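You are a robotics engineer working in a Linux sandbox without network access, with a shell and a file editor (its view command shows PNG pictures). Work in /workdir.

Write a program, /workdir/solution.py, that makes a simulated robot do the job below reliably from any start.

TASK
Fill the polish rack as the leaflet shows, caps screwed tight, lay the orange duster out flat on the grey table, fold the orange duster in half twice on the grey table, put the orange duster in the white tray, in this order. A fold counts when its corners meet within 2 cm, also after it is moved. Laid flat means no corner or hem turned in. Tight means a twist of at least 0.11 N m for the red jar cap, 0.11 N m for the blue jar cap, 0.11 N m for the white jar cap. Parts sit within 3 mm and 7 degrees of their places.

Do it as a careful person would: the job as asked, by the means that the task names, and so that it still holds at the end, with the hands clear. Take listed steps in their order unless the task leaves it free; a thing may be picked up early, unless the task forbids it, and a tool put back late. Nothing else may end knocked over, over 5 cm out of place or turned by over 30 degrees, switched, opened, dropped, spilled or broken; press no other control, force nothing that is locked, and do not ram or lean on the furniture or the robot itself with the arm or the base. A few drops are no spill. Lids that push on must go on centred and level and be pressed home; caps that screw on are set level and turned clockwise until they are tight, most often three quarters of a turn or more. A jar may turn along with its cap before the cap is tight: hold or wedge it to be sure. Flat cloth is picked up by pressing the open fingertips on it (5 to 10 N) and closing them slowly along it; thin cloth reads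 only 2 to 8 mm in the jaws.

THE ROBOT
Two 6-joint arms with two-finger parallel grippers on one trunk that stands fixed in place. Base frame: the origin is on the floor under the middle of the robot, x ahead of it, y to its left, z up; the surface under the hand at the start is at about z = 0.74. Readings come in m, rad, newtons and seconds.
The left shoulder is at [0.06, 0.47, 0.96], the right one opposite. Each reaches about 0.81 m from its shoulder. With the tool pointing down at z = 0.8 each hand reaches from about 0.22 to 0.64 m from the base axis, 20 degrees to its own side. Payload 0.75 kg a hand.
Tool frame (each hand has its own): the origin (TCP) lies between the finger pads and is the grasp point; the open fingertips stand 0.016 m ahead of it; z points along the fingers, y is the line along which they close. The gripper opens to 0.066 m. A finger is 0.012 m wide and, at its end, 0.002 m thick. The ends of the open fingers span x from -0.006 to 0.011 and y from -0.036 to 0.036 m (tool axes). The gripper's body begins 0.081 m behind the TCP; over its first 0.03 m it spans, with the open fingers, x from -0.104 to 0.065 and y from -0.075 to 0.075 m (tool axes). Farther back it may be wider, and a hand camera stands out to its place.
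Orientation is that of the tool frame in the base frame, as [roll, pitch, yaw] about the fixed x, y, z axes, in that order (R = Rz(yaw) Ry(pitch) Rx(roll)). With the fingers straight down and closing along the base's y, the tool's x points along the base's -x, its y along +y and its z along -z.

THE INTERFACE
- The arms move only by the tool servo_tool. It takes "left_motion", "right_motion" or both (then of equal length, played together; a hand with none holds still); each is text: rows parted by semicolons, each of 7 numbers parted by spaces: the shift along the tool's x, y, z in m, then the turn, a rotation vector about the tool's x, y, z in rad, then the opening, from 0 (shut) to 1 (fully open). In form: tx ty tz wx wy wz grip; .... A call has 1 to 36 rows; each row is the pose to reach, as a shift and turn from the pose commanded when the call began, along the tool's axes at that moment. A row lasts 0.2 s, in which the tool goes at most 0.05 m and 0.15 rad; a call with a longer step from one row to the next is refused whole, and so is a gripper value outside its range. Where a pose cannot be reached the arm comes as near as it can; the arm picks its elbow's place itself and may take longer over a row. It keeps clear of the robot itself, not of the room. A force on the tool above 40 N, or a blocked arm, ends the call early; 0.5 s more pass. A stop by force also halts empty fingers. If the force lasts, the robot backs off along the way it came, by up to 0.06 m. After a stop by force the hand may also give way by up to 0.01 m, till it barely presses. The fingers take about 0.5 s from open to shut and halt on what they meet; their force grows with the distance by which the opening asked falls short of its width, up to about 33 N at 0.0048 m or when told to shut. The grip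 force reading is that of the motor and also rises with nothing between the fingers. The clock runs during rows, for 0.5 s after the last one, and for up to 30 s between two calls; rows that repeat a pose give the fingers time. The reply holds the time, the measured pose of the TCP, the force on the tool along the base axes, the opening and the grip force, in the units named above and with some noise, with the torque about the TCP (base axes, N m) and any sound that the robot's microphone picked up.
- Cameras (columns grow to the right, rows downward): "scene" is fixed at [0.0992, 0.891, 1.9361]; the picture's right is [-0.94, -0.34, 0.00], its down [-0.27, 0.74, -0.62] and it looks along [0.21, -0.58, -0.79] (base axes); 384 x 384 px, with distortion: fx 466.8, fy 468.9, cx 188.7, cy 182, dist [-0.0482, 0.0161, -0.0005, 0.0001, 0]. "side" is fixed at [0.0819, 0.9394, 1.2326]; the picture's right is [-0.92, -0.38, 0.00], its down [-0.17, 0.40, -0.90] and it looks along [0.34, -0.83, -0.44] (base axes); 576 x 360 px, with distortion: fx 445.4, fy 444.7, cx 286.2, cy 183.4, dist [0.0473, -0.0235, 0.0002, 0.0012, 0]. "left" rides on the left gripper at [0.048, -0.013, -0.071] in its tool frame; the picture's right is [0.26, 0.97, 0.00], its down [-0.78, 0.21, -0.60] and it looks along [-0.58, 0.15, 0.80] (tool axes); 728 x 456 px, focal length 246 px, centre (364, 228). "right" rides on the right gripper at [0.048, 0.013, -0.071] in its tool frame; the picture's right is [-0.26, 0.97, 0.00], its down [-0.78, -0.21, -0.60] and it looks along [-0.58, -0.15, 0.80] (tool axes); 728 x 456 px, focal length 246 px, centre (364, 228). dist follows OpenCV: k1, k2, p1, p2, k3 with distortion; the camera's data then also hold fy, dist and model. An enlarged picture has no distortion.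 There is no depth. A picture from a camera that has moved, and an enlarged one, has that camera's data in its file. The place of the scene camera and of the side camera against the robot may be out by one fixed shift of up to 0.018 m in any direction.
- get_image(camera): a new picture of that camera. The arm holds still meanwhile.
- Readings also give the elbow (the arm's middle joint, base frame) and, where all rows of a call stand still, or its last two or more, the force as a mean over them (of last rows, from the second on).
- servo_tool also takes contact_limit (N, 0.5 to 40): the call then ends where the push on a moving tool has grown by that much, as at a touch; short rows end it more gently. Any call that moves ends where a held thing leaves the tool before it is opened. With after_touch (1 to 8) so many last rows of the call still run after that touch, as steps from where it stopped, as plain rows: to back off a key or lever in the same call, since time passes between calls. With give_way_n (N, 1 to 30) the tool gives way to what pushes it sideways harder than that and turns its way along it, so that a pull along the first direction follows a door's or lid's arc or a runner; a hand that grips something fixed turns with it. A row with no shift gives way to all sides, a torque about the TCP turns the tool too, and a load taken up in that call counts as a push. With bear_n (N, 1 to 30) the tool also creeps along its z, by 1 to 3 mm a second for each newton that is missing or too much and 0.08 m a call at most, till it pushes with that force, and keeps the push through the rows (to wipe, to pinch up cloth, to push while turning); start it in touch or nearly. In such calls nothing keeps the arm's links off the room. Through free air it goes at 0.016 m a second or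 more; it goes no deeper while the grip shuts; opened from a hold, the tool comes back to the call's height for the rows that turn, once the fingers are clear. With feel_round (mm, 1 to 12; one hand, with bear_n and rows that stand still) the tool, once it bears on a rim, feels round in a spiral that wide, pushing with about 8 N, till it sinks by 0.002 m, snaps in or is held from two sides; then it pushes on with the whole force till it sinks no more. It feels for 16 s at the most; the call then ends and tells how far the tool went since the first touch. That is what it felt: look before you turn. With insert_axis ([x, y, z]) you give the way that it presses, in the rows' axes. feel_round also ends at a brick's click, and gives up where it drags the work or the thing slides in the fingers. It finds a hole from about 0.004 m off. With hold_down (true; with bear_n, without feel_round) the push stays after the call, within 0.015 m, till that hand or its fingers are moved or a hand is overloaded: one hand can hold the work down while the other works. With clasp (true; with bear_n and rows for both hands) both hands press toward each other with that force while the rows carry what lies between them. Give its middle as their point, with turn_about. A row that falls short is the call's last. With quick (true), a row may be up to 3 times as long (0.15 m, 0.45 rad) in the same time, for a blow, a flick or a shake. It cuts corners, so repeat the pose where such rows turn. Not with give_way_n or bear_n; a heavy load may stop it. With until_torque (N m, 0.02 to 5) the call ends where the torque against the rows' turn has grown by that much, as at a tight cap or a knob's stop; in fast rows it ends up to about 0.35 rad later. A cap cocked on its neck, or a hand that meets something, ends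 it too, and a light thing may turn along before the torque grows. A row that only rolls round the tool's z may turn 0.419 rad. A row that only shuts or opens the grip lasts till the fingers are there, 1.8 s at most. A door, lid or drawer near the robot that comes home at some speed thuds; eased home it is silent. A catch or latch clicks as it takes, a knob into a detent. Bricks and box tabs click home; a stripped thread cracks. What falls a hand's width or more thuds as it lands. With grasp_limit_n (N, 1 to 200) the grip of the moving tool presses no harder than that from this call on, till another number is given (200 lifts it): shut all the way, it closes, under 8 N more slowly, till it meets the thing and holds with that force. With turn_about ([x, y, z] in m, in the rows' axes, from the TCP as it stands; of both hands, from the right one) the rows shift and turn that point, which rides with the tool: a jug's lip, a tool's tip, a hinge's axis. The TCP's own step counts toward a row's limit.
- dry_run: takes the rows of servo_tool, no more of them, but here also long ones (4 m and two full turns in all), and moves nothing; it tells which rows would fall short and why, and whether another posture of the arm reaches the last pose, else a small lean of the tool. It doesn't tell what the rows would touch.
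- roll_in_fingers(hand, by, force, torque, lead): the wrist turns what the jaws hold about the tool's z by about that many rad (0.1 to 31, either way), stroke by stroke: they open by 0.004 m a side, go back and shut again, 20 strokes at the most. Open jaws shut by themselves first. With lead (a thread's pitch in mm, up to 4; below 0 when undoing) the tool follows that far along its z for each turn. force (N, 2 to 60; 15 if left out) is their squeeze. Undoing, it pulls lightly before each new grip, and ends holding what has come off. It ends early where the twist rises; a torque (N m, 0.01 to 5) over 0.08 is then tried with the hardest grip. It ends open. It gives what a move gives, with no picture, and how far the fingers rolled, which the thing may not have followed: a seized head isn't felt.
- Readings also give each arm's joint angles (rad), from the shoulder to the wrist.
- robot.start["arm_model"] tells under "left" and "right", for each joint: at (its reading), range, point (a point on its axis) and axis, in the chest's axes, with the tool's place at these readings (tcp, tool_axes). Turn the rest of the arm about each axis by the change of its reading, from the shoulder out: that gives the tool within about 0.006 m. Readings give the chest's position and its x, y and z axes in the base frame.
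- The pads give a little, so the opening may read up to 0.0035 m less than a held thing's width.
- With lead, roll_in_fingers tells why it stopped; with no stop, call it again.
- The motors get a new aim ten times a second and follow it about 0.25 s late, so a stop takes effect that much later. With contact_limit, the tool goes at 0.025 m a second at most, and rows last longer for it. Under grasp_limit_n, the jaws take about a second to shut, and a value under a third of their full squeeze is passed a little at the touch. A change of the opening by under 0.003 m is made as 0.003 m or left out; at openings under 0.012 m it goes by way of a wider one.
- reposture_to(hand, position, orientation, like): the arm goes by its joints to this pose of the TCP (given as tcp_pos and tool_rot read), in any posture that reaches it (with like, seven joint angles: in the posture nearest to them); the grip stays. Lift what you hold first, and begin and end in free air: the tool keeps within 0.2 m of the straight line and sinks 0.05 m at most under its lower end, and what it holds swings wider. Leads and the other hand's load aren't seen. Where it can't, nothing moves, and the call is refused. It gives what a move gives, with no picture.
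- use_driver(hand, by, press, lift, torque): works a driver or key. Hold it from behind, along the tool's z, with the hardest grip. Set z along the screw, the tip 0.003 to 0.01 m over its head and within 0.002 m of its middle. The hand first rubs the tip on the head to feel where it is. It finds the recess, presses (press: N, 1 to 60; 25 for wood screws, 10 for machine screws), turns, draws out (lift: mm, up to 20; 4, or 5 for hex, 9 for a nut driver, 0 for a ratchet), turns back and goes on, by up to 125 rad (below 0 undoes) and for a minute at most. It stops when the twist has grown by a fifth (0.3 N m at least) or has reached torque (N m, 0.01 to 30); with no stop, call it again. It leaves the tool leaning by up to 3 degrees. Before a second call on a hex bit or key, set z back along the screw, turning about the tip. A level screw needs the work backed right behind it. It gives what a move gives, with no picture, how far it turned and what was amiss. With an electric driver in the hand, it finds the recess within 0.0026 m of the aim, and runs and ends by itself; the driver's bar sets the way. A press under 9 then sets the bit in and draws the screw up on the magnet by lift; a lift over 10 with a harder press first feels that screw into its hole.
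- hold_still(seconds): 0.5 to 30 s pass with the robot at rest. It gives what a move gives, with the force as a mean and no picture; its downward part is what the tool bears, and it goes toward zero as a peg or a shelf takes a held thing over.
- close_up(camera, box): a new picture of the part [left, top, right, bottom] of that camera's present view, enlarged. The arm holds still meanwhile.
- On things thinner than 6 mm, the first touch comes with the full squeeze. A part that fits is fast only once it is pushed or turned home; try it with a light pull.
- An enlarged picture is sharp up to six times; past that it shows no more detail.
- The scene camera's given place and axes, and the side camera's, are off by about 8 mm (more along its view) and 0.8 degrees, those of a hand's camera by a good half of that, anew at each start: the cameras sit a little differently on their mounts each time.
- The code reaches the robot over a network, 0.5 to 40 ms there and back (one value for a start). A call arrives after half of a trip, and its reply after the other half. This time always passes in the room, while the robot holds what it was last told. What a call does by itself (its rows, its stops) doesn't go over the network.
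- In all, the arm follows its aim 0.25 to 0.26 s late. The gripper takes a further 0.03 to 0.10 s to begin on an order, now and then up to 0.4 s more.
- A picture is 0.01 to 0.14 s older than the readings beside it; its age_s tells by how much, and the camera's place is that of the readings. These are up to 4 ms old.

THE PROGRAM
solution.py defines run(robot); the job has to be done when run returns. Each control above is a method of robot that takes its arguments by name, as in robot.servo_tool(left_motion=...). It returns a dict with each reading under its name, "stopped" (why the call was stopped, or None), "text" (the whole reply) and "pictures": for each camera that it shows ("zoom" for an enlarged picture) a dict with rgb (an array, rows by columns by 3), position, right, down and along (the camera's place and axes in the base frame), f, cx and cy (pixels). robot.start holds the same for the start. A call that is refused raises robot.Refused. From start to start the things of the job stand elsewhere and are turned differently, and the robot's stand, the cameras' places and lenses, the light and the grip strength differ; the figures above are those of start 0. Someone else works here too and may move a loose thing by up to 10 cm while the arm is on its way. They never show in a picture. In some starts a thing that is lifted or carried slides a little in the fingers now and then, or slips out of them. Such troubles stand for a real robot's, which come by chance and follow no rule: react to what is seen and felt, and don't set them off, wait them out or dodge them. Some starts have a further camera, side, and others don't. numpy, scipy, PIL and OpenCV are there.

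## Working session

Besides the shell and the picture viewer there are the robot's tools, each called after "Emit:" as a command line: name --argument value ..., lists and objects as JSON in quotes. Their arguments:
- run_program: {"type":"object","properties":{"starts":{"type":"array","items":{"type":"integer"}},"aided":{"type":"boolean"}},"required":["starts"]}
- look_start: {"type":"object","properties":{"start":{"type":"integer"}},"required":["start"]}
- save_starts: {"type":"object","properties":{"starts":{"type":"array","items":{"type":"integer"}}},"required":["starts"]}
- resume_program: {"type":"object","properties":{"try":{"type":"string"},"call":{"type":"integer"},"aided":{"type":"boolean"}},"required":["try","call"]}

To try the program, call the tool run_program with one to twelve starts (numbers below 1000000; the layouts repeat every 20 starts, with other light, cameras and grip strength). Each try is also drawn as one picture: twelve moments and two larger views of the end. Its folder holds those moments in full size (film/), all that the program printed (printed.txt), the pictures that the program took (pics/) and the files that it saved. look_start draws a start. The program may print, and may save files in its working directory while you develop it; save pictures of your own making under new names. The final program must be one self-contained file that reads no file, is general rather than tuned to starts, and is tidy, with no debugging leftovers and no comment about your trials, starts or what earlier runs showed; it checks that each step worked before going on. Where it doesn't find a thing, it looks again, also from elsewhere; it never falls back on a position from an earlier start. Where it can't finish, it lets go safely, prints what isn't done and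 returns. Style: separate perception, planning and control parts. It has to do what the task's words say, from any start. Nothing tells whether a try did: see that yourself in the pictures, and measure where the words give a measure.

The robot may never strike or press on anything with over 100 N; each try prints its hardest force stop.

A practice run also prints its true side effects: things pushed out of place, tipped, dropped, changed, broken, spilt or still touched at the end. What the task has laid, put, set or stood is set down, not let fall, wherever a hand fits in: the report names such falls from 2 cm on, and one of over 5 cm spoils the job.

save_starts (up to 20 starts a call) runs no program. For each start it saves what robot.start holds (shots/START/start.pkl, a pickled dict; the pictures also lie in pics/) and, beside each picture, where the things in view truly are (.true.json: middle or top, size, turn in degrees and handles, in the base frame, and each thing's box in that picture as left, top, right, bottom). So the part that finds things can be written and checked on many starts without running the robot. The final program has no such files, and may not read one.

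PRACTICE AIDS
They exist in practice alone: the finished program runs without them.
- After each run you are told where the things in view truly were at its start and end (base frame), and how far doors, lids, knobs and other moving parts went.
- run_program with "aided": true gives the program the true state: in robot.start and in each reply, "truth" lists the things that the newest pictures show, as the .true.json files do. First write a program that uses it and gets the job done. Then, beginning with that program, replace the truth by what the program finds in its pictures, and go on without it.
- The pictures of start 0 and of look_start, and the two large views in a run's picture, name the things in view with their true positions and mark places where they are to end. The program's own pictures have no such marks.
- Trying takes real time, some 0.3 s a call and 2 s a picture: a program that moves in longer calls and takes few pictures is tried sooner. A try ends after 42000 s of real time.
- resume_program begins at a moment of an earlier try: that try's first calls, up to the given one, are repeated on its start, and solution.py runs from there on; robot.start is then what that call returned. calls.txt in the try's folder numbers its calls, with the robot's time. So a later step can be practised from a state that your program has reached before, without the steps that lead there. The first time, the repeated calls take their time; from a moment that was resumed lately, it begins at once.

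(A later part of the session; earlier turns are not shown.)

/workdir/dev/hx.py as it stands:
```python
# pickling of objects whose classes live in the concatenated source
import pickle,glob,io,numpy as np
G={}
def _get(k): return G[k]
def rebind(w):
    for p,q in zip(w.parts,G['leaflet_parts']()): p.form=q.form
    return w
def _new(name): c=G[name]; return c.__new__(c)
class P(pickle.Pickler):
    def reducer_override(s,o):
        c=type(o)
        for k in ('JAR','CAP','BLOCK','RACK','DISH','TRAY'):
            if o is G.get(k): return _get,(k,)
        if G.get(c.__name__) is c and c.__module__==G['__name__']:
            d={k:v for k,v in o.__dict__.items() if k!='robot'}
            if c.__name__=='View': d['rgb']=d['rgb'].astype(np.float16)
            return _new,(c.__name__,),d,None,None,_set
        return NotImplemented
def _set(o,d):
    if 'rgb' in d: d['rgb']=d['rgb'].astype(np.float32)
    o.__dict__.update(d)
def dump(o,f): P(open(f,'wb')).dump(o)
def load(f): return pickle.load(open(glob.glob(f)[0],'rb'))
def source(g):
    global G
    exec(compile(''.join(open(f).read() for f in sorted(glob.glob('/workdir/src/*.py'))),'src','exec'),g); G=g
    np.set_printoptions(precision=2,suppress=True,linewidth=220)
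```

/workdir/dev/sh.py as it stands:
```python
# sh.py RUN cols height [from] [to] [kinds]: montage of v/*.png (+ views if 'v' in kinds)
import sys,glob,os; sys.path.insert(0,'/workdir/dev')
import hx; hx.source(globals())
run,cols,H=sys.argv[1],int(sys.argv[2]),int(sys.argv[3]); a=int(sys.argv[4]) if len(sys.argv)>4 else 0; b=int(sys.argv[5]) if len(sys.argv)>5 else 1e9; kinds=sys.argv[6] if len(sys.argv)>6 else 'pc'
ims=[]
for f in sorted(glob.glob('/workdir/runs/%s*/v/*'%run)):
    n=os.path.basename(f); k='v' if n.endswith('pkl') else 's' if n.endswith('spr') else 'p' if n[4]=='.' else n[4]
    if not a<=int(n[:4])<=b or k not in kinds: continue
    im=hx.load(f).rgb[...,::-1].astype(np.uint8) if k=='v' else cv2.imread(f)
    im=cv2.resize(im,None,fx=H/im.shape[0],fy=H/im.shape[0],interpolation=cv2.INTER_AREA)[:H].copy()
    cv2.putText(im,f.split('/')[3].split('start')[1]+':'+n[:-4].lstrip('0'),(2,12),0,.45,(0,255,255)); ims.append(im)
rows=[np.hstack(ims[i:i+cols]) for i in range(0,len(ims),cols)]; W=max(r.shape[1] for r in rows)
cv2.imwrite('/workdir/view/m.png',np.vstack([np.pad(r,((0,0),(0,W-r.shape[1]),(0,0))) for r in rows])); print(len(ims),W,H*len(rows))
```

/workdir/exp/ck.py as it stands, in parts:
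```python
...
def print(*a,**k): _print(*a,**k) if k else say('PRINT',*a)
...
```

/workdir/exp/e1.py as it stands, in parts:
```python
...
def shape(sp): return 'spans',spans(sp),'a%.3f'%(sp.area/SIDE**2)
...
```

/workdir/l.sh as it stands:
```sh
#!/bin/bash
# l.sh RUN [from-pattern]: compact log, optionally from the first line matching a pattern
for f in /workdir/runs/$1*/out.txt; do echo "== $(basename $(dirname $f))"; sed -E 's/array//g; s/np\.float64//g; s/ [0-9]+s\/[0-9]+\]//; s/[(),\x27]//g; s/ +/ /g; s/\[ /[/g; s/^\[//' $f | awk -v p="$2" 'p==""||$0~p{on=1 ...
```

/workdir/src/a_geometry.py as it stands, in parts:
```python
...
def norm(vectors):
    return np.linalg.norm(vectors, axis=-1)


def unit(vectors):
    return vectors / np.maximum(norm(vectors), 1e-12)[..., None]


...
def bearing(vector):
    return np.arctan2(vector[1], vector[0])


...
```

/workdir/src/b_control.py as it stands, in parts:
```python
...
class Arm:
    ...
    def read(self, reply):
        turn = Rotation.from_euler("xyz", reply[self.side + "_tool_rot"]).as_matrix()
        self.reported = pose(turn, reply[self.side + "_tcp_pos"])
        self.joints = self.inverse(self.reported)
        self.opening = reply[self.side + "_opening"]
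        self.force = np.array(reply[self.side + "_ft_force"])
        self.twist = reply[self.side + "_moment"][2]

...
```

View /workdir/view/m.png

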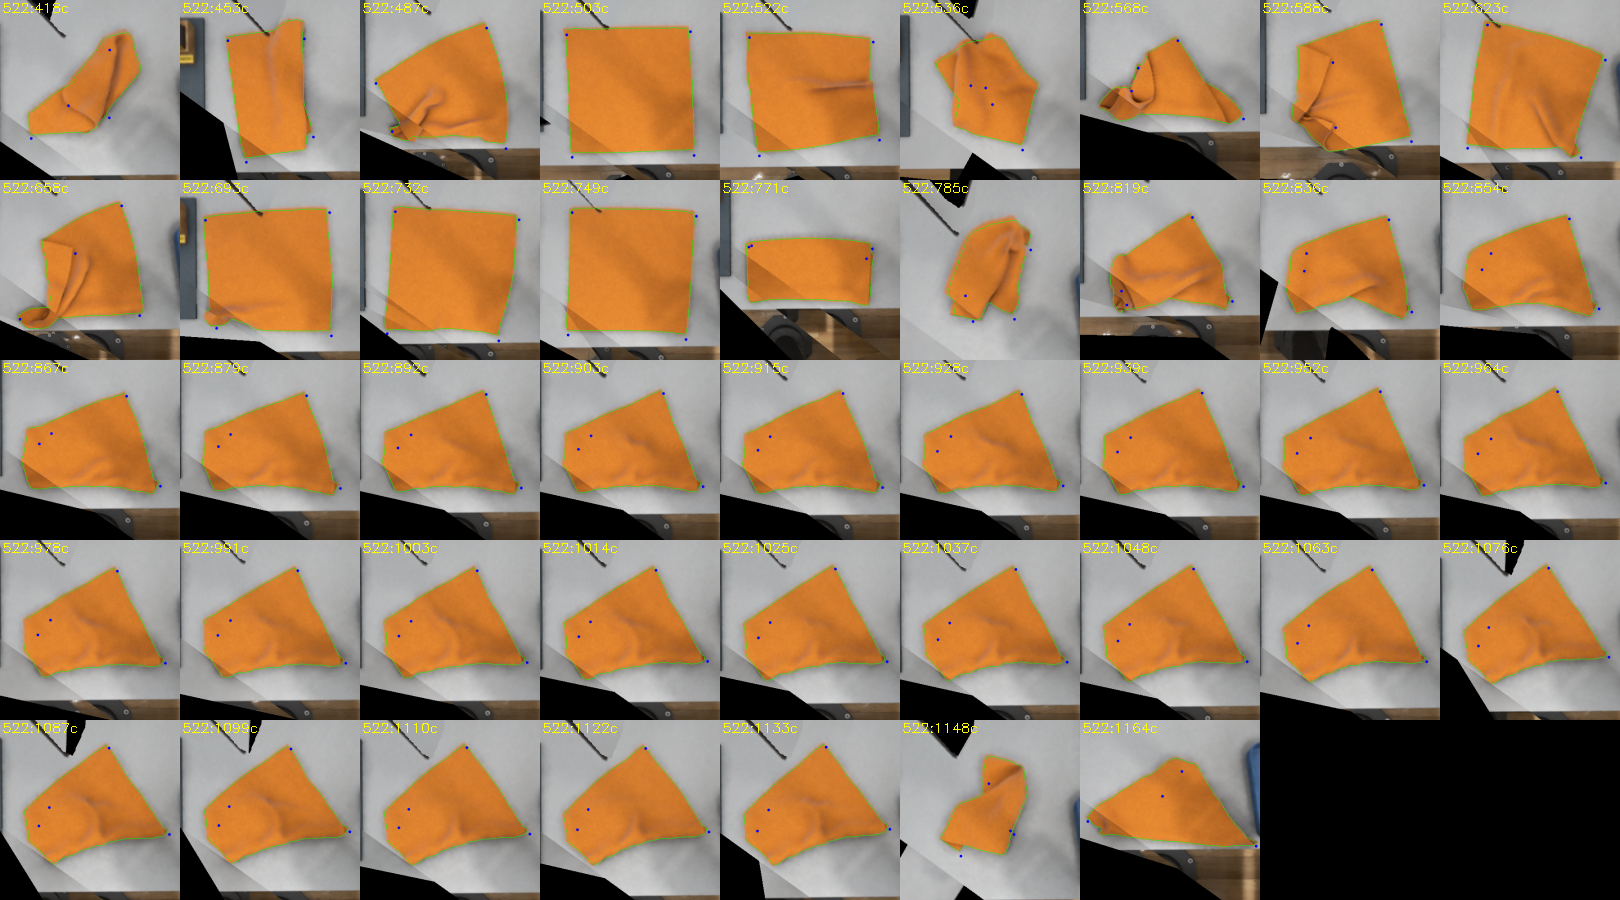

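```bash
cd /workdir && cat > lc.sh <<'E'
#!/bin/bash
./l.sh $1 ${2:-make_room} | grep -vE 'PRINT Trying' | sed -E 's/survey spread//; s/call servo_tool \{\} stopped//; s/pinch Setback the/X/; s/ hand has no good hold of the duster//; s/; the comm.*//; s/in row [0-9]+ //; s/hand: the held thing left the tool/SLIP/; s/pinch //' | cut -c1-${3:-60} | paste -sd'|' | fold -w 2000
E
chmod +x lc.sh; ./lc.sh 100_start521; python dev/sh.py 100_start521 9 180
```

```text
== 100_start521|412 make_room [244 221] front [330 21] dish [403.7 -273.9] y|427  a0.361 [230 195 59 142] z [0 0 0 0]|433 [2.6 4.1]|462  a0.575 [263 75 262 221] z [1 1 13 2]|468 [3.0 6.3]|483  a1.015 [268 268 271 259] z [0 0 0 1]|489 [3.3 2.6]|498  a1.009 [269 266 268 258] z [6 3 7 9]|503 [2.6 4.1]|513  a1.000 [269 261 268 256] z [0 0 0 2]|518 [3.0 4.8]|531  a1.010 [263 264 270 264] z [5 1 12 11]|536 [7.0 4.4]|576 survey f1 a0.379 [68 116 243 236 254 257] L [-144 -36 2]|576 FAIL f1 the first fold is not true|586  a0.392 [70 117 250 241] z [3 0 5 5]|592 [4.4]|601  a0.362 [291 171 142 98] z [12 2 5 5]|606 [7.4 5.9]|632  a0.289 [36 173 220 240] z [0 0 5 0]|638 [5.9 3.0]|691  left hand: the arm was blocked|693  left hand: the arm was blocked|695  left hand: the arm was blocked|697  left hand: the arm was blocked|702  left hand: the arm was blocked|705  left hand: the arm was blocked|707  left hand: the arm was blocked|716  a0.327 [232 225 229 50] z [10 1 2 1]|723 [3.3 3.0]|783  a0.496 [119 208 182 286] z [6 3 2 3]|788 [3.3 2.2]|817  a0.996 [266 260 272 262] z [0 2 7 0]|824 [4.1 6.3]|852 FAIL f1 the left hand cannot reach [0.3 0.1 0.8]|870  a0.309 [29 134 258 212] z [11 1 4 7]|876 X right|887  a0.322 [27 133 260 227] z [11 1 4 7]|893 [1.5]|903  a0.328 [34 131 263 225] z [12 1 3 7]|910 X right|919  a0.348 [34 131 263 235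] z [12 1 0 8]|925 X right|932  a0.350 [35 130 263 233] z [12 1 1 8]|938 X right|948  a0.351 [35 130 263 236] z [12 1 2 8]|955 X right|966  a0.354 [35 130 264 235] z [12 1 2 8]|973 X right|984  a0.357 [35 132 264 237] z [12 1 3 8]|990 X right|1002  a0.355 [33 131 265 235] z [12 1 4 8]|1008 X right|1017  a0.357 [36 132 262 235] z [12 1 5 8]|1022 X right|1031  a0.357 [42 132 254 236] z [12 1 7 8]|1037 X right|1044  a0.358 [44 132 251 235] z [13 1 8 8]|1051 X right|1058  a0.362 [38 132 259 237] z [12 1 8 8]|1064 X right|1071  a0.366 [48 131 248 239] z [12 1 8 8]|1077 X right|1084  a0.368 [46 131 251 237] z [12 1 9 8]|1090 X right|1099  a0.365 [38 130 257 237]
 z [12 1 10 8]|1105 [1.9]|1114  a0.362 [36 130 260 229] z [13 1 11 8]|1122 [1.9]|1131  a0.360 [38 131 258 231] z [15 1 13 7]|1137 [1.9]|1146  a0.359 [38 131 258 229] z [15 1 13 7]|1152 [4.1]|1153  right SLIP|1163  a0.362 [33 132 264 231] z [15 1 13 8]|1169 X right|1180  a0.370 [36 135 258 239] z [13 1 14 7]|1187 X right|1198  a0.387 [179 135 141 241] z [12 1 12 7]|1206 [2.2]|1207  right SLIP|1214  a0.391 [177 139 144 238] z [14 1 14 7]|1220 [2.2]|1221  right SLIP|1228  a0.393 [179 140 142 239] z [14 1 14 7]|1234 X right|1242  a0.398 [180 139 145 237] z [17 1 13 7]|1247 call servo_tool {grasp_limit_n: 200} stopped left SLIP|1248 X left|1255  a0.402 [180 140 142 239] z [20 1 14 7]|1260 call servo_tool {grasp_limit_n: 200} stopped left SLIP|1261 X left|1271  a0.399 [178 142 142 242] z [21 1 14 7]|1277 [1.9]|1278  right SLIP|1285  a0.400 [179 141 140 240] z [21 1 16 7]|1289 cap
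41 1620 900
```

View /workdir/view/m.png

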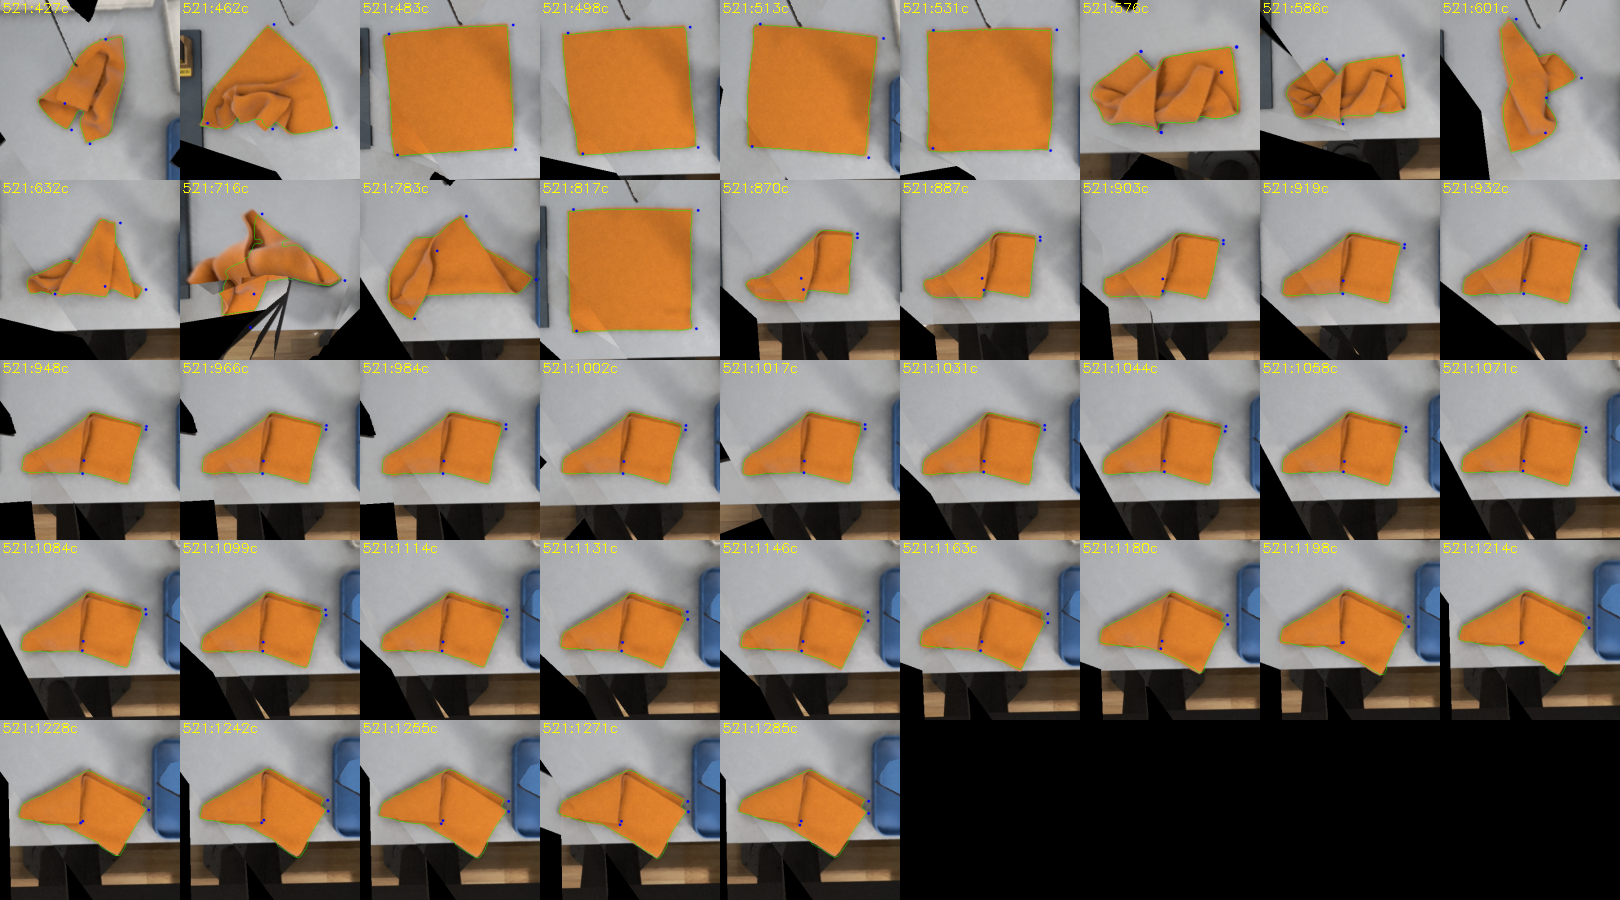

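```bash
cd /workdir && cat src/b_control.py; sed -n 532,580p runs/100_start521/calls.txt | cut -c1-110
```

```text
# ======================================================================================
# Control
# ======================================================================================

JOINTS = [0, 1, 3, 4, 5, 6]
FRICTION = np.array([2.0, 15.0, 6.5, 1.5, 3.0, 2.0]) / 1000
ROW_SECONDS = 0.2
MOST_ROWS = 27


class Arm:
    """One arm's kinematics, its calibration and its latest readings."""

    def __init__(self, side, start):
        model = start["arm_model"][side]
        points = np.array(model["point"])[JOINTS] + start["chest position"]
        self.side = side
        self.sense = np.sign(model["axis"][0][2])
        self.shoulder = points[1]
        self.upper = norm(points[2] - points[1])
        self.fore = norm(points[4] - points[2])
        self.hand = norm(np.add(model["tcp"], start["chest position"]) - points[4])
        self.crook = angle_between(points[2] - points[1], Z) * np.sign(points[2][0] - points[1][0]) - model["at"][1]
        self.low, self.high = np.array(model["range"])[JOINTS].T + [[0.04], [-0.04]]
        self.low[2], self.low[4] = self.crook + 0.3, 0.15
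        self.errors = np.zeros(15)
        self.lag, self.friction, self.reversals = np.zeros(6), FRICTION, np.zeros(6)
        self.read(start)
        self.grip = min(1.0, self.opening / FULL_OPENING)
        self.mount = inv(self.reported) @ camera_pose(start["pictures"][side])

    def read(self, reply):
        turn = Rotation.from_euler("xyz", reply[self.side + "_tool_rot"]).as_matrix()
        self.reported = pose(turn, reply[self.side + "_tcp_pos"])
        self.joints = self.inverse(self.reported)
        self.opening = reply[self.side + "_opening"]
        self.force = np.array(reply[self.side + "_ft_force"])
        self.twist = reply[self.side + "_moment"][2]

    def forward(self, q):
        waist = rot(self.sense * q[0] * Z)
        elbow = self.shoulder + waist @ rot((q[1] + self.crook) * Y) @ Z * self.upper
        forearm = waist @ rot((q[1] + q[2]) * Y)
        tool = forearm @ rot(self.sense * q[3] * Z) @ rot(q[4] * Y) @ rot(self.sense * q[5] * Z)
        return pose(tool, elbow + forearm[:, 2] * self.fore + tool[:, 2] * self.hand)

    def inverse(self, frame):
        wrist = frame[:3, 3] - self.hand * frame[:3, 2] - self.shoulder
        cosine = (wrist @ wrist - self.upper ** 2 - self.fore ** 2) / (2 * self.upper * self.fore)
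        bend = np.arccos(np.clip(cosine, -1, 1))
        rise = angle_between(wrist, Z) - np.arctan2(self.fore * np.sin(bend), self.upper + self.fore * np.cos(bend))
        rest = (rot(bearing(wrist) * Z) @ rot((rise + bend) * Y)).T @ frame[:3, :3]
        return np.array([self.sense * bearing(wrist), rise - self.crook, bend + self.crook,
                         self.sense * bearing(rest[:, 2]), angle_between(rest[:, 2], Z),
                         self.sense * np.arctan2(rest[2, 1], -rest[2, 0])])

    def true_tool(self, joints, errors):
        """The errors are six joint offsets, a shift of the whole arm and a twist of the camera's mount."""
        return shifted(self.forward(joints + errors[:6]), errors[6:9])

    def true_mount(self, errors):
        return nudge(errors[9:]) @ self.mount

    @property
    def tool(self):
        return self.true_tool(self.joints, self.errors)

    def solve(self, frame):
        """The joint readings at which the tool truly has this pose."""
        return self.inverse(shifted(frame, -self.errors[6:9])) - self.errors[:6]

    def reaches(self, frame, margin=0.05):
        joints = self.solve(frame)
        return bool(np.all(joints > self.low + margin) and np.all(joints < self.high - margin)
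                    and abs(joints[3]) < 1.7)

    def bearing_to(self, point):
        return bearing(np.asarray(point)[:2] - self.shoulder[:2])

    def route(self, frames, count):
        """Joint readings for `count` even steps along straight lines through the frames."""
        frames = [self.tool, *frames]
        rolls = [self.solve(frame)[5] for frame in frames]
        route = []
        for progress in np.linspace(0, len(frames) - 1, count + 1)[1:]:
            k = min(int(progress), len(frames) - 2)
            a, b, share = frames[k], frames[k + 1], progress - k
            turn = rot(rotvec(turning(a[:3, 2], b[:3, 2])) * share) @ a[:3, :3]
            joints = self.solve(pose(turn, a[:3, 3] + share * (b[:3, 3] - a[:3, 3])))
            joints[5] = rolls[k] + share * (rolls[k + 1] - rolls[k])
            route.append(np.clip(joints, self.low, self.high))
        return np.array(route)

    def rows_for_one_call(self, route):
        """How much of a route fits in one call, whose rows must neither turn too far nor need too much halving."""
        turns = [self.forward(joints)[:3, :3] for joints in [self.joints, *route[:MOST_ROWS]]]
        whole, steps = (norm([rotvec(a.T @ b) for a, b in pairs]) for pairs in (itertools.product(turns[:1], turns[1:]), zip(turns, turns[1:])))
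        rows = np.cumsum(2 ** np.ceil(np.log2(np.maximum(steps / 0.135, 1))))
        return max(1, int(np.sum((np.maximum.accumulate(whole) < 2.0) & (rows <= MOST_ROWS))))

    def lead(self, route):
        """How far each command has to run ahead of the route to overcome the joints' friction."""
        resting = np.abs(route - self.joints).max(axis=0) < 0.0003
        lag, leads = np.where(resting, np.clip(self.lag, -self.friction / 2, self.friction / 2), self.lag), []
        for step in np.diff(np.vstack([self.joints, route]), axis=0):
            lag = np.clip(lag + step * self.friction / 0.0008, -self.friction, self.friction)
            leads.append(lag)
        return np.array(leads)

    def note_arrival(self, start, former_lag, goal, lead):
        """Corrects the lag after a free move, and learns the friction from short moves in which a joint turned back."""
        short = np.abs(goal - start).max() < 0.12
        if short:
            turned_back = former_lag * lead < -0.3 * self.friction ** 2
            self.reversals = self.reversals + turned_back
            gain = turned_back * np.maximum(0.15, 1 / (1.5 + self.reversals))
            overshoot = (self.joints - goal) * np.sign(lead)
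            self.friction = np.clip(self.friction - gain * overshoot, 0.001, 2 * FRICTION + 0.003)
        expected = np.clip(np.where(np.abs(self.joints - start) > 0.003, np.sign(lead), self.lag), -self.friction, self.friction)
        self.lag = expected + 0.25 * short * (self.lag - expected)

    def aimed(self, point, target, way):
        """The pose that has a point of the tool at the target, after a shift along the way and a swing across it.

        The swing is left to the wrist, which has less friction than the shoulder and the elbow.
        """
        joints = self.solve(shifted(self.tool, (target - apply(self.tool, point)) @ way * way))
        bend = joints[2] - self.joints[2]
        if abs(bend) < 0.014:
            joints += bend * np.array([0, 0.5, -1, 0, 0.5, 0])
        return self.swung(self.true_tool(joints, self.errors), point, target)

    def swung(self, frame, point, target):
        """A pose turned about the wrist so that a point of the tool lies in line with the target."""
        here, wrist = apply(frame, [point, -self.hand * Z])
        swing = turning(here - wrist, target - wrist)
        return pose(swing, wrist - swing @ wrist) @ frame


class Body:
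    """Both arms: turns poses into the robot's calls and keeps the readings up to date."""

    def __init__(self, robot):
        self.robot = robot
        self.left, self.right = self.arms = [Arm(side, robot.start) for side in ("left", "right")]

    def call(self, control, **arguments):
        try:
            reply = getattr(self.robot, control)(**arguments)
        except self.robot.Refused as refusal:
            raise Setback(f"{control} was refused: {refusal}") from refusal
        if "left_tcp_pos" in reply:
            for arm in self.arms:
                arm.read(reply)
        return reply

    def servo(self, rows, **options):
        """Plays rows of seven numbers, given for each arm; steps that are too long are halved."""
        tables = np.array([[[0, 0, 0, 0, 0, 0, arm.grip], *table] for arm, table in rows.items()])
        while True:
            steps = np.diff(tables, axis=1)
            long = np.flatnonzero(np.any((norm(steps[..., :3]) > 0.049) | (norm(steps[..., 3:6]) > 0.147), axis=0))
            if not len(long):
                break
            tables = np.insert(tables, long + 1, tables[:, long] + steps[:, long] / 2, axis=1)
        motions = {arm.side + "_motion": "; ".join(" ".join(f"{value:.5f}" for value in row) for row in table[1:])
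                   for arm, table in zip(rows, tables)}
        aims = [arm.inverse(arm.forward(arm.joints + arm.lag) @ nudge(table[-1])) for arm, table in zip(rows, tables)]
        reply = self.call("servo_tool", **motions, **options)
        for arm, table, aim in zip(rows, tables, aims):
            arm.grip, arm.lag = table[-1, 6], np.zeros(6) if reply["stopped"] else wrap(aim - arm.joints)
        return reply

    def play(self, routes, grip=None, rest=0, pressing=False, **options):
        """Follows joint routes; returns why the robot stopped early, if it did."""
        while len(next(iter(routes.values()))):
            count = min(arm.rows_for_one_call(route) for arm, route in routes.items())
            rows, moves = {}, {}
            for arm, route in routes.items():
                leads = arm.lead(route[:count])
                origin = inv(arm.forward(arm.joints + arm.lag))
                steps = [origin @ arm.forward(joints) for joints in route[:count] + leads]
                steps += steps[-1:] * (rest if count == len(route) else 0)
                rows[arm] = [[*step[:3, 3], *rotvec(step[:3, :3]), arm.grip if grip is None else grip] for step in steps]
                moves[arm] = arm.joints, arm.lag, route[count - 1], leads[-1]
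            stopped = self.servo(rows, **options)["stopped"]
            if stopped:
                return stopped
            for arm in [] if pressing else routes:
                arm.note_arrival(*moves[arm])
            routes = {arm: route[count:] for arm, route in routes.items()}
        return None

    def follow(self, paths, speed=0.19, turn_rate=0.6, **options):
        """Takes each arm through its list of poses, all arms in step."""
        count = 1
        for arm, frames in paths.items():
            if not all(arm.reaches(frame, margin=-0.02) for frame in frames):
                raise Setback(f"the {arm.side} hand cannot reach {np.round(frames[-1][:3, 3], 3)}")
            tools = [arm.forward(joints) for joints in [arm.joints, *arm.route(frames, 6 * len(frames))]]
            for a, b in zip(tools, tools[1:]):
                seconds = max(norm(b[:3, 3] - a[:3, 3]) / speed, norm(rotvec(a[:3, :3].T @ b[:3, :3])) / turn_rate)
                count = max(count, int(np.ceil(6 * seconds / ROW_SECONDS)))
        count *= len(frames)
        return self.play({arm: arm.route(frames, count) for arm, frames in paths.items()}, **options)

    def move(self, goals, **options):
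        return self.follow({arm: [frame] for arm, frame in goals.items()}, **options)

    def line_up(self, arm, point, target, way, within=0.0008):
        """Brings a point of the tool onto the line that runs along the way through the target."""
        for _ in range(4):
            miss = target - apply(arm.tool, point)
            across = miss - miss @ way * way
            if norm(across) < within:
                return
            self.move({arm: arm.aimed(point, target - miss + across, way)}, rest=1)

    def creep(self, arm, point, target, way, gaps):
        """Takes a point of the tool along the way to a target, pausing at the gaps; returns how far it fell short."""
        for gap in gaps:
            if (target - apply(arm.tool, point)) @ way > gap + 0.001:
                self.move({arm: arm.aimed(point, target - gap * way, way)}, speed=0.03, rest=1)
            if (target - apply(arm.tool, point)) @ way > gap + 0.007:
                break
        return (target - apply(arm.tool, point)) @ way

    def stir_down(self, arm, point, target):
        """Lowers a point of the tool to a target in small circles, so that it does not stick on a chamfer."""
        start, goal = arm.joints, arm.solve(arm.aimed(point, target, -Z))
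        route = []
        for k, share in enumerate(np.linspace(0, 1, MOST_ROWS - 1)[1:]):
            frame = arm.true_tool(start + share * (goal - start), arm.errors)
            offset = 0.0018 * heading(0.4 * np.pi * k) * (share < 1)
            route.append(arm.solve(arm.swung(frame, point, apply(frame, point) + offset)))
        self.play({arm: np.array(route)}, rest=1, pressing=True)
        return (apply(arm.tool, point) - target)[2]

    def warm_up(self, arm):
        """Moves to and fro a little, from which the arm learns its joints' friction."""
        for shift in [[0.006, 0.008, 0.012], [-0.006, -0.008, -0.012]] * 3:
            self.move({arm: shifted(arm.tool, shift)}, speed=0.03, rest=1)

    def feel_in(self, arm):
        """Presses straight down and feels round until the held thing sinks into the hole under it."""
        axis = [float(value) for value in -arm.reported[2, :3]]
        self.servo({arm: [[0, 0, 0, 0, 0, 0, arm.grip]] * 3}, bear_n=6, feel_round=3, insert_axis=axis)
        arm.lag = np.zeros(6)

    def roll(self, arm, angle, lead=0.0, pace=0.14, **options):
        """Rolls the tool clockwise, advancing by `lead` for each radian; returns whether the robot stopped it."""
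        angles = np.linspace(0, angle, int(abs(angle) / pace) + 2)[1:]
        return bool(self.servo({arm: [[0, 0, lead * turn, 0, 0, turn, arm.grip] for turn in angles]}, **options)["stopped"])

    def set_grip(self, arms, opening, rows=2, **options):
        """Moves only the fingers, to an opening in metres."""
        grip = float(np.clip(opening / FULL_OPENING, 0, 1))
        return self.servo({arm: [[0, 0, 0, 0, 0, 0, grip]] * rows for arm in arms}, **options)

    def look(self, arm, points=None, margin=0.02):
        """A picture from the hand's camera, enlarged round the points if any are given."""
        if points is None:
            picture = self.call("get_image", camera=arm.side)["pictures"][arm.side]
        else:
            box = zoom_box(arm.tool @ arm.true_mount(arm.errors), points, margin)
            picture = self.call("close_up", camera=arm.side, box=box)["pictures"]["zoom"]
        return View(picture, arm)


532 1022.1 s servo_tool
533 1023.5 s servo_tool
534 1024.6 s servo_tool
535 1025.8 s servo_tool
536 1027.2 s servo_tool
537 1029.9 s servo_tool
538 1031.5 s servo_tool
539 1037.9 s servo_tool
540 1043.8 s servo_tool
541 1049.8 s servo_tool
542 1055.9 s servo_tool
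543 1061.8 s servo_tool
544 1067.7 s servo_tool
545 1073.7 s servo_tool
546 1077.7 s servo_tool
547 1081.6 s servo_tool
548 1087.5 s servo_tool
549 1093.5 s servo_tool
550 1097.8 s servo_tool
551 1098.5 s servo_tool
552 1099.2 s servo_tool
553 1099.9 s servo_tool
554 1100.7 s servo_tool
555 1101.4 s servo_tool
556 1102.1 s servo_tool
557 1102.8 s servo_tool
558 1103.5 s servo_tool
559 1104.2 s servo_tool
560 1105.0 s servo_tool
561 1105.7 s servo_tool
562 1110.4 s servo_tool
563 1111.1 s servo_tool
564 1111.8 s servo_tool
565 1113.2 s servo_tool
566 1117.1 s servo_tool
567 1121.4 s servo_tool
568 1125.5 s servo_tool
569 1131.5 s servo_tool
570 1137.5 s servo_tool
571 1139.4 s servo_tool
572 1145.1 s servo_tool
573 1145.1 s get_image
574 1149.5 s servo_tool
575 1152.6 s servo_tool
576 1152.6 s get_image
577 1153.9 s servo_tool
578 1159.2 s servo_tool
579 1161.5 s servo_tool
580 1161.5 s get_image
```

```bash
cd /workdir && cat dev/harness.py exp/ck.py | cut -c1-260; cat dev/hx.py | cut -c1-200
```

```text
import sys,time,os; sys.path.insert(0,'/workdir/dev')
import hx; hx.G=globals()
np.set_printoptions(precision=1,suppress=True,linewidth=220)
class D: n=0; clock=0; truth={}; t0=time.time(); f=open('out.txt','w'); reply=None; verbose=False; nv=0
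def say(*a): print('[%d %.0fs/%.0f]'%(D.n,D.clock,time.time()-D.t0),*a,file=D.f,flush=True)
def mm(x): return np.round(np.asarray(x)*1000,1)
def dg(x): return np.round(np.degrees(x),1)
def diff(A,B): return '%s %s'%(mm(A[:3,3]-B[:3,3]),dg(rotvec(A[:3,:3]@B[:3,:3].T)))
_call=Body.call
def call(s,control,**kw):
    D.n+=1; r=_call(s,control,**kw); D.clock=r.get('clock',D.clock)
    if 'left_tcp_pos' in r: D.reply=r
    for t in r.get('truth') or []: D.truth[t['name']]=t
    short=[k for k in r if 'short' in k]
    if r.get('stopped') or short or D.verbose: say('  call',control,{k:v for k,v in kw.items() if 'motion' not in k},r.get('stopped'),[(k,r[k]) for k in short])
    return r
Body.call=call
_play=Body.play
def play(s,routes,*a,**k):
    before={arm:(arm.joints.copy(),arm.lag.copy(),D.n) for arm in routes}; r=_play(s,routes,*a,**k)
    with open('moves.txt','a') as f:
        for arm,route in routes.items():
            if not r and not k.get('pressing') and D.n==before[arm][2]+1: print(int(arm.sense),*np.round(np.r_[before[arm][0],before[arm][1],route[-1],arm.joints,arm.lag,k.get('rest',0),len(route)],5),file=f)
    return r
Body.play=play
_look=Body.look
os.makedirs('v',exist_ok=True)
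def look(s,*a,**k):
    v=_look(s,*a,**k); v.n=D.n; hx.dump(v,'v/%04d.pkl'%D.n); return v
Body.look=look
def snap(body,cam='scene',at=None,rad=.25):
    """dev picture from a fixed camera"""
    p=D.cams.get(cam) or D.cams['scene']; cam=cam if cam in D.cams else 'scene'
    if at is None: r=body.call('get_image',camera=cam); im=r['pictures'][cam]['rgb']
    else:
        d=np.array(at)-p['position']; z=d@p['along']; c=np.array([p['f']*(d@p['right'])/z+p['cx'],p['f']*(d@p['down'])/z+p['cy']]); q=p['f']*rad/z; H,W=p['rgb'].shape[:2]
        try: r=body.call('close_up',camera=cam,box=[int(x) for x in (max(0,c[0]-q),max(0,c[1]-q*H/W),min(W,c[0]+q),min(H,c[1]+q*H/W))]); im=r['pictures']['zoom']['rgb']
        except Setback: return
    cv2.imwrite('v/%04d.png'%D.n,im[...,::-1])
def checkpoint(name,obj):
    hx.dump((obj,D.n,D.truth,D.cams),'ck_%s.pkl'%name); say('checkpoint',name,'at call',D.n)
def begin(robot):
    D.cams={k:v for k,v in robot.start['pictures'].items() if k in('scene','side')}
    for t in robot.start.get('truth') or []: D.truth[t['name']]=t
def restore(robot,run,name):
    obj,D.n,D.truth,D.cams=hx.load('/workdir/runs/%s*/ck_%s.pkl'%(run,name)); obj.body.robot=robot
    for a in obj.body.arms: a.friction=getattr(a,'friction',FRICTION); a.reversals=getattr(a,'reversals',np.zeros(6))
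    return obj
def watch(name,show,owner=None):
    f=getattr(owner,name) if owner else globals()[name]
    def g(*a,**k):
        try: r=f(*a,**k)
        except Setback as e: say(name,'Setback',e); raise
        say(name,show(r,*a,**k)); return r
    if owner: setattr(owner,name,g)
    else: globals()[name]=g
def cloth_truth():
    d=D.truth.get('orange duster',{}); return (mm(d.get('own_corners',0)).astype(int).tolist(),'top',d.get('top_z'),'open',d.get('lies_open'))
def chart_png(views,sp=None,lo=(.22,-.3),hi=(.75,.35),z=TABLE+.004,marks=()):
    ch=Chart(lo,hi,z,.001); im=np.zeros(ch.points.shape,np.float32)
    for v in views[::-1]: s=v.sees(ch.points); im[s]=(v.colours(ch.points)/v.white()*170)[s]
    im=np.clip(im,0,255).astype(np.uint8)
    if sp is not None: cv2.polylines(im,[ch.cells(sp.outline).astype(np.int32)],True,(0,255,0))
    for c in D.truth.get('orange duster',{}).get('own_corners',[]): cv2.circle(im,tuple(int(x) for x in ch.cells(c)),3,(0,0,255),-1)
    for c in marks: cv2.circle(im,tuple(int(x) for x in ch.cells(c)),4,(255,0,255),-1)
    cv2.imwrite('v/%04dc.png'%D.n,im.transpose(1,0,2)[::-1,::-1,::-1])
job=run
def run(robot):
    import traceback
    try: main(robot)
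    except BaseException as e: say('EXC',repr(e)[:300],[(f.name,f.lineno) for f in traceback.extract_tb(e.__traceback__) if f.name not in('g','run','call','play')][-5:])
def part_truth(name):
    return [t for k,t in D.truth.items() if k.split()[0]==name.split()[0] and ('jar' in k or 'block' in k)][0]
def seat_error(p):
    t=part_truth(p.name); r=D.truth['beech polish rack']; c=apply(inv(rack_pose(*r['centre'][:2],np.radians(r['yaw']+90))),t['centre'])
    return mm(c-[POCKET_X,POCKETS[p.pocket],RACK_FLOOR+p.form.size[2]/2]),t['yaw']-r['yaw'],t['tilt'],{k:v for k,v in t.items() if k not in('name','box','centre','size','yaw','tilt','foot_top_z')},r['centre'][:2],r['yaw']
def start_no():
    import re; return int(re.search(r'start(\d+)',os.getcwd()).group(1))
_print=print
def print(*a,**k): _print(*a,**k) if k else say('PRINT',*a)
def I(x): return np.round(np.asarray(x)*1000).astype(int).tolist()
def fl(F): return '%s y%.0f'%(mm(F[:2,3]),dg(bearing(F[:3,0])))
def describe(T): return 'y%.0f l%.0f>%.0f'%(dg(yaw_of(T)),dg(norm(lean_of(T))),dg(bearing(T[:3,2])))
def C4(): return np.array(D.truth['orange duster']['own_corners'])
def spans(sp):
    a,b,c,d=sp.corners(); return I(norm([a-c,b-d,a-b,c-d,a-d,b-c]))
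def ordered(C): c=C.mean(0); return C[[np.argmax((C-c)@d) for d in ([1,1,0],[1,-1,0],[-1,1,0],[-1,-1,0])]]
_Spread=Spread.__init__
def _init(s,views,*a,**k): _Spread(s,views,*a,**k); D.views=views
Spread.__init__=_init
def _sv(sp,w,*a,**k):
    hx.dump((D.views,C4(),w),'v/%04ds.spr'%D.n); chart_png(D.views,sp,(w.front[0]-.07,w.front[1]-.22),(w.front[0]+.37,w.front[1]+.22)); c=sp.corners()
    return 'v%d a%.2f'%(len(D.views),sp.area/SIDE**2),spans(sp)[:4],'at',I((c[2]+c[3])/2-w.front)[:2],'z',I(ordered(C4())[:,2]-.743),D.truth['orange duster'].get('lies_open')
watch('survey',lambda *a,**k:_sv(*a,**k),DusterWork)
def _pl(r,a,sp,b): return r and ([(I(tip_of(T)[:2]),describe(T)) for T in r[0].values()],I(r[1:]))
watch('plan_hem_pinch',_pl)
_ch=DusterWork.check_hold
def _check(w,arms,*a): say('hold',[(x.side[0],I(tip_of(x.tool)[2]),float(mm(x.opening)),round(x.force[2])) for x in arms]); _ch(w,arms,*a)
DusterWork.check_hold=_check
def pairs1():
    C=C4(); out=[]
    for k in np.argsort(-C[:,1])[[0,3]]:
        o=np.argsort(norm((C-C[k])[:,:2]))[1]; lo,hi=sorted((k,o),key=lambda i:C[i,2]); out.append(I(C[hi]-C[lo]))
    return out
watch('fold_once',lambda r,w,*a,**k:('FOLD1 top-bottom L,R',pairs1()),DusterWork)
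def ready(robot):
    begin(robot); b=Bench(Body(robot)); b.prepare_left(); b.prepare_right(); checkpoint('ready',b); return b
# pickling of objects whose classes live in the concatenated source
import pickle,glob,io,numpy as np
G={}
def _get(k): return G[k]
def rebind(w):
    for p,q in zip(w.parts,G['leaflet_parts']()): p.form=q.form
    return w
def _new(name): c=G[name]; return c.__new__(c)
class P(pickle.Pickler):
    def reducer_override(s,o):
        c=type(o)
        for k in ('JAR','CAP','BLOCK','RACK','DISH','TRAY'):
            if o is G.get(k): return _get,(k,)
        if G.get(c.__name__) is c and c.__module__==G['__name__']:
            d={k:v for k,v in o.__dict__.items() if k!='robot'}
            if c.__name__=='View': d['rgb']=d['rgb'].astype(np.float16)
            return _new,(c.__name__,),d,None,None,_set
        return NotImplemented
def _set(o,d):
    if 'rgb' in d: d['rgb']=d['rgb'].astype(np.float32)
    o.__dict__.update(d)
def dump(o,f): P(open(f,'wb')).dump(o)
def load(f): return pickle.load(open(glob.glob(f)[0],'rb'))
def source(g):
    global G
    exec(compile(''.join(open(f).read() for f in sorted(glob.glob('/workdir/src/*.py'))),'src','exec'),g); G=g
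    np.set_printoptions(precision=2,suppress=True,linewidth=220)
```

```bash
cd /workdir && cat > dev/t40.py <<'E'
import sys,glob,os,re; sys.path.insert(0,'/workdir/dev')
import hx; hx.source(globals())
for d in sorted(glob.glob('/workdir/runs/100_*')+glob.glob('/workdir/runs/095_*')+glob.glob('/workdir/runs/094_*')):
    fs=sorted(glob.glob(d+'/v/*s.spr')); prev=None
    calls=open(d+'/calls.txt').read().splitlines()
    for f in fs:
        r=hx.load(f); n=int(os.path.basename(f)[:4])
        if r[3]=='f1' and prev is not None and r[1] is not None:
            C=prev[1]; c=C.mean(0); o=np.argsort(np.arctan2(*(C-c)[:,1::-1].T)); nr,fr,fl,nl=C[o]
            u=unit(fr+fl-nr-nl); v=unit(fl+nl-fr-nr); F=r[1]; e=unit(F[o[2]]+F[o[3]]-F[o[0]]-F[o[1]]); a=np.cross(e,Z)
            L=F[o[2]]-F[o[3]]; R=F[o[1]]-F[o[0]]
            print(d[-12:],n,'calls',n-pn,'shear',round(270*(u@v)),'yaw',round(np.degrees(bearing(v))-90),'w far/near',round(1000*norm(fl-fr)),round(1000*norm(nl-nr)),'L',np.round([L@a*1000,L@e*1000,L[2]*1000]),'R',np.round([R@a*1000,R@e*1000,R[2]*1000]))
        prev,pn=r,n
E
python dev/t40.py
```

```text
095_start504 486 calls 17 shear 1 yaw 3 w far/near 277 264 L [ 4. 13.  3.] R [15. 14.  0.]
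095_start507 826 calls 15 shear -5 yaw 4 w far/near 275 272 L [-14.  21.   6.] R [11. 20. 11.]
100_start520 795 calls 51 shear -6 yaw -4 w far/near 278 271 L [-84.   4.  33.] R [10. 18.  9.]
100_start520 972 calls 48 shear 3 yaw 3 w far/near 274 266 L [103. -45.  -9.] R [36.  4.  4.]
100_start521 576 calls 45 shear -6 yaw 0 w far/near 275 262 L [147. -22.  -2.] R [-31.  41.  26.]
100_start524 695 calls 19 shear 7 yaw 1 w far/near 278 259 L [-8. 19.  8.] R [13. 19.  9.]
100_start524 1102 calls 21 shear -6 yaw -8 w far/near 278 268 L [-23.  26.   0.] R [10. 27.  3.]
100_start524 1297 calls 20 shear 2 yaw 9 w far/near 277 269 L [-11.  20.   2.] R [11. 21.  4.]
100_start526 627 calls 21 shear 6 yaw 4 w far/near 275 268 L [-5. 19.  6.] R [10. 14.  4.]
100_start526 1145 calls 30 shear 1 yaw -1 w far/near 278 270 L [46. -9. 15.] R [-6.  6. 35.]
100_start529 599 calls 17 shear -2 yaw 1 w far/near 277 268 L [-16.  22.  -1.] R [13. 21.  1.]
100_start529 854 calls 18 shear 3 yaw 2 w far/near 276 267 L [-14.  24.   3.] R [12. 21.  7.]
100_start531 733 calls 19 shear 1 yaw 7 w far/near 275 267 L [-36.  30.  -4.] R [ 7. 28.  3.]
100_start531 1031 calls 18 shear -5 yaw -3 w far/near 277 264 L [-3.  7.  5.] R [8. 5. 0.]
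100_start533 700 calls 15 shear -4 yaw -2 w far/near 277 266 L [-5. 10. 13.] R [8. 9. 5.]
100_start533 928 calls 17 shear -5 yaw 5 w far/near 277 271 L [-13.  17.   1.] R [10. 15.  6.]
100_start538 813 calls 74 shear -5 yaw -2 w far/near 276 267 L [ -1.  31. -30.] R [22. 20.  5.]
100_start538 927 calls 17 shear 2 yaw -1 w far/near 274 272 L [17. 12.  5.] R [12. 10.  0.]
100_start539 1009 calls 32 shear 3 yaw 3 w far/near 277 267 L [-191.   -9.    0.] R [29. 24.  1.]
```

```bash
cd /workdir && cat > dev/zm.py <<'E'
import sys,glob,os; sys.path.insert(0,'/workdir/dev')
import hx; hx.source(globals())
ims=[]
for f in sorted(glob.glob('/workdir/runs/%s*/v/*z.zpr'%sys.argv[1]))[:12]:
    views,C,w,stage,order,c,T=hx.load(f); v=views[0]; im=np.clip(v.rgb/np.percentile(v.rgb,98)*230,0,255).astype(np.uint8)[...,::-1].copy()
    im=cv2.resize(im,(520,int(520*im.shape[0]/im.shape[1])),interpolation=cv2.INTER_AREA)[:330]; im=np.pad(im,((0,330-len(im)),(0,0),(0,0)))
    cv2.putText(im,f.split('/')[3][-3:]+':'+os.path.basename(f)[:4]+stage,(2,14),0,.5,(0,0,0)); ims.append(im)
ims+=[ims[0]*0]*(-len(ims)%3)
cv2.imwrite('/workdir/view/m.png',np.vstack([np.hstack(ims[i:i+3]) for i in range(0,len(ims),3)])); print(v.rgb.shape)
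E
python dev/zm.py 100; cat src/c_views.py | sed -n 1,110p
```

```text
(456, 728, 3)
# ======================================================================================
# Perception: pictures and edges
# ======================================================================================

PICTURE = np.array([728, 456])
FOCAL = 246.0
FAINTEST_EDGE = 2.5
# Cross-sections of a finger, from its tip back: tool z, half width, thickness.
FINGER = np.array([[17, 6.5, 3], [-22, 12, 24], [-30, 13, 35], [-40, 14, 42], [-56, 16, 42]]) / 1000


def camera_pose(picture):
    axes = np.column_stack([picture["right"], picture["down"], picture["along"]])
    return pose(Rotation.from_matrix(axes).as_matrix(), picture["position"])


def zoom_box(camera, points, margin):
    """The part of a hand camera's view that holds the points, with a margin round them."""
    local = apply(inv(camera), np.atleast_2d(points))
    depth = np.maximum(local[:, 2:], 0.02)
    where, spread = FOCAL * local[:, :2] / depth, FOCAL * margin * norm(local)[:, None] / depth ** 2
    low, high = (where - spread).min(axis=0), (where + spread).max(axis=0)
    half = np.clip(np.max((high - low) / PICTURE), 1 / 6, 1) * PICTURE / 2
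    middle = np.clip((PICTURE + low + high) / 2, half, PICTURE - half)
    return [int(round(value)) for value in (*(middle - half), *(middle + half))]


def pixels(image, where):
    """Interpolates an image at an array of (column, row) places."""
    flat = (where.reshape(-1, 2) - 0.5).astype(np.float32)
    count = len(flat)
    grid = np.resize(flat, (-(-count // 1024), 1024, 2))
    values = cv2.remap(image, grid, None, cv2.INTER_LINEAR, borderMode=cv2.BORDER_CONSTANT)
    return values.reshape(-1, *image.shape[2:])[:count].reshape(*where.shape[:-1], *image.shape[2:])


def pinhole(camera, points, focal=FOCAL, centre=PICTURE / 2):
    local = apply(inv(camera), points)
    return local[..., :2] / np.maximum(local[..., 2:], 1e-3) * focal + centre


def clear_of_fingers(mount, opening, focal=FOCAL, centre=PICTURE / 2):
    """A mask of the pixels that the fingers leave clear."""
    clear = np.zeros(PICTURE[::-1], np.uint8)
    clear[2:-2, 2:-2] = 1
    for side in (-1, 1):
        sections = [[[x, side * (opening / 2 + y), z] for x in (-half, half) for y in (-0.0007, thick)]
                    for z, half, thick in FINGER]
        sections.append([[x, side * (opening / 2 + y), -0.06] for x in (0.02, 0.03) for y in (0, 0.05)])
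        for a, b in zip(sections, sections[1:]):
            corners = np.clip(pinhole(mount, a + b, focal, centre), -2e4, 2e4)
            cv2.fillConvexPoly(clear, cv2.convexHull(corners.astype(np.int32)), 0)
    return clear


def line_field(colours, blur):
    """How clearly each pixel lies on an edge, as a vector at twice the angle of the edge's normal."""
    shades = np.log(cv2.GaussianBlur(colours, (0, 0), blur / 2) + 0.08).astype(np.float32)
    slopes = (cv2.Sobel(shades, -1, 1, 0) + 1j * cv2.Sobel(shades, -1, 0, 1)) * blur
    lines = (slopes ** 2).mean(axis=2) / ((np.abs(slopes) ** 2).mean(axis=2) + 0.3)
    return cv2.GaussianBlur(np.dstack([lines.real, lines.imag]).astype(np.float32), (0, 0), blur)


def line_vectors(tangents):
    """What line_field holds at edges that run in these directions."""
    angles = 2 * bearing(tangents.T) + np.pi
    return np.column_stack([np.cos(angles), np.sin(angles)])


class View:
    """A hand camera's picture, with the camera's calibrated pose and the parts that the fingers leave clear."""

    def __init__(self, picture, arm):
        self.rgb = cv2.GaussianBlur(picture["rgb"].astype(np.float32), (0, 0), 0.8)
        self.focal, self.centre = picture["f"], np.array([picture["cx"], picture["cy"]])
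        self.joints, self.opening = arm.joints, arm.opening
        self.aim = inv(arm.reported @ arm.mount) @ camera_pose(picture)
        self.locate(arm)

    def locate(self, arm):
        self.tool = arm.true_tool(self.joints, arm.errors)
        self.camera = self.tool @ arm.true_mount(arm.errors) @ self.aim
        self.clear = clear_of_fingers(inv(self.tool) @ self.camera, self.opening, self.focal, self.centre)

    @property
    def eye(self):
        return self.camera[:3, 3]

    def project(self, points, camera=None):
        return pinhole(self.camera if camera is None else camera, points, self.focal, self.centre)

    def on_plane(self, where, z):
        flat = (np.asarray(where, float) - self.centre) / self.focal
        rays = np.concatenate([flat, np.ones_like(flat[..., :1])], axis=-1) @ self.camera[:3, :3].T
        return self.eye + rays * (z - self.eye[2]) / np.minimum(rays[..., 2:], -1e-3)

    def hide(self, points):
        """Marks what lies behind a thing as out of sight."""
        cv2.fillConvexPoly(self.clear, cv2.convexHull(np.clip(self.project(points), -2e4, 2e4).astype(np.int32)), 0)

    def sees(self, points, margin=0.0):
        """Which points are in sight, by a margin in radians."""
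        size = 1 + 2 * round(margin * self.focal)
        return pixels(cv2.erode(self.clear, np.ones((size, size))) if margin else self.clear, self.project(points)) > 0

    def colours(self, points):
        return pixels(self.rgb, self.project(points))

    def white(self):
        """The colour of the grey table, which fills much of the view, in this picture's light."""
```

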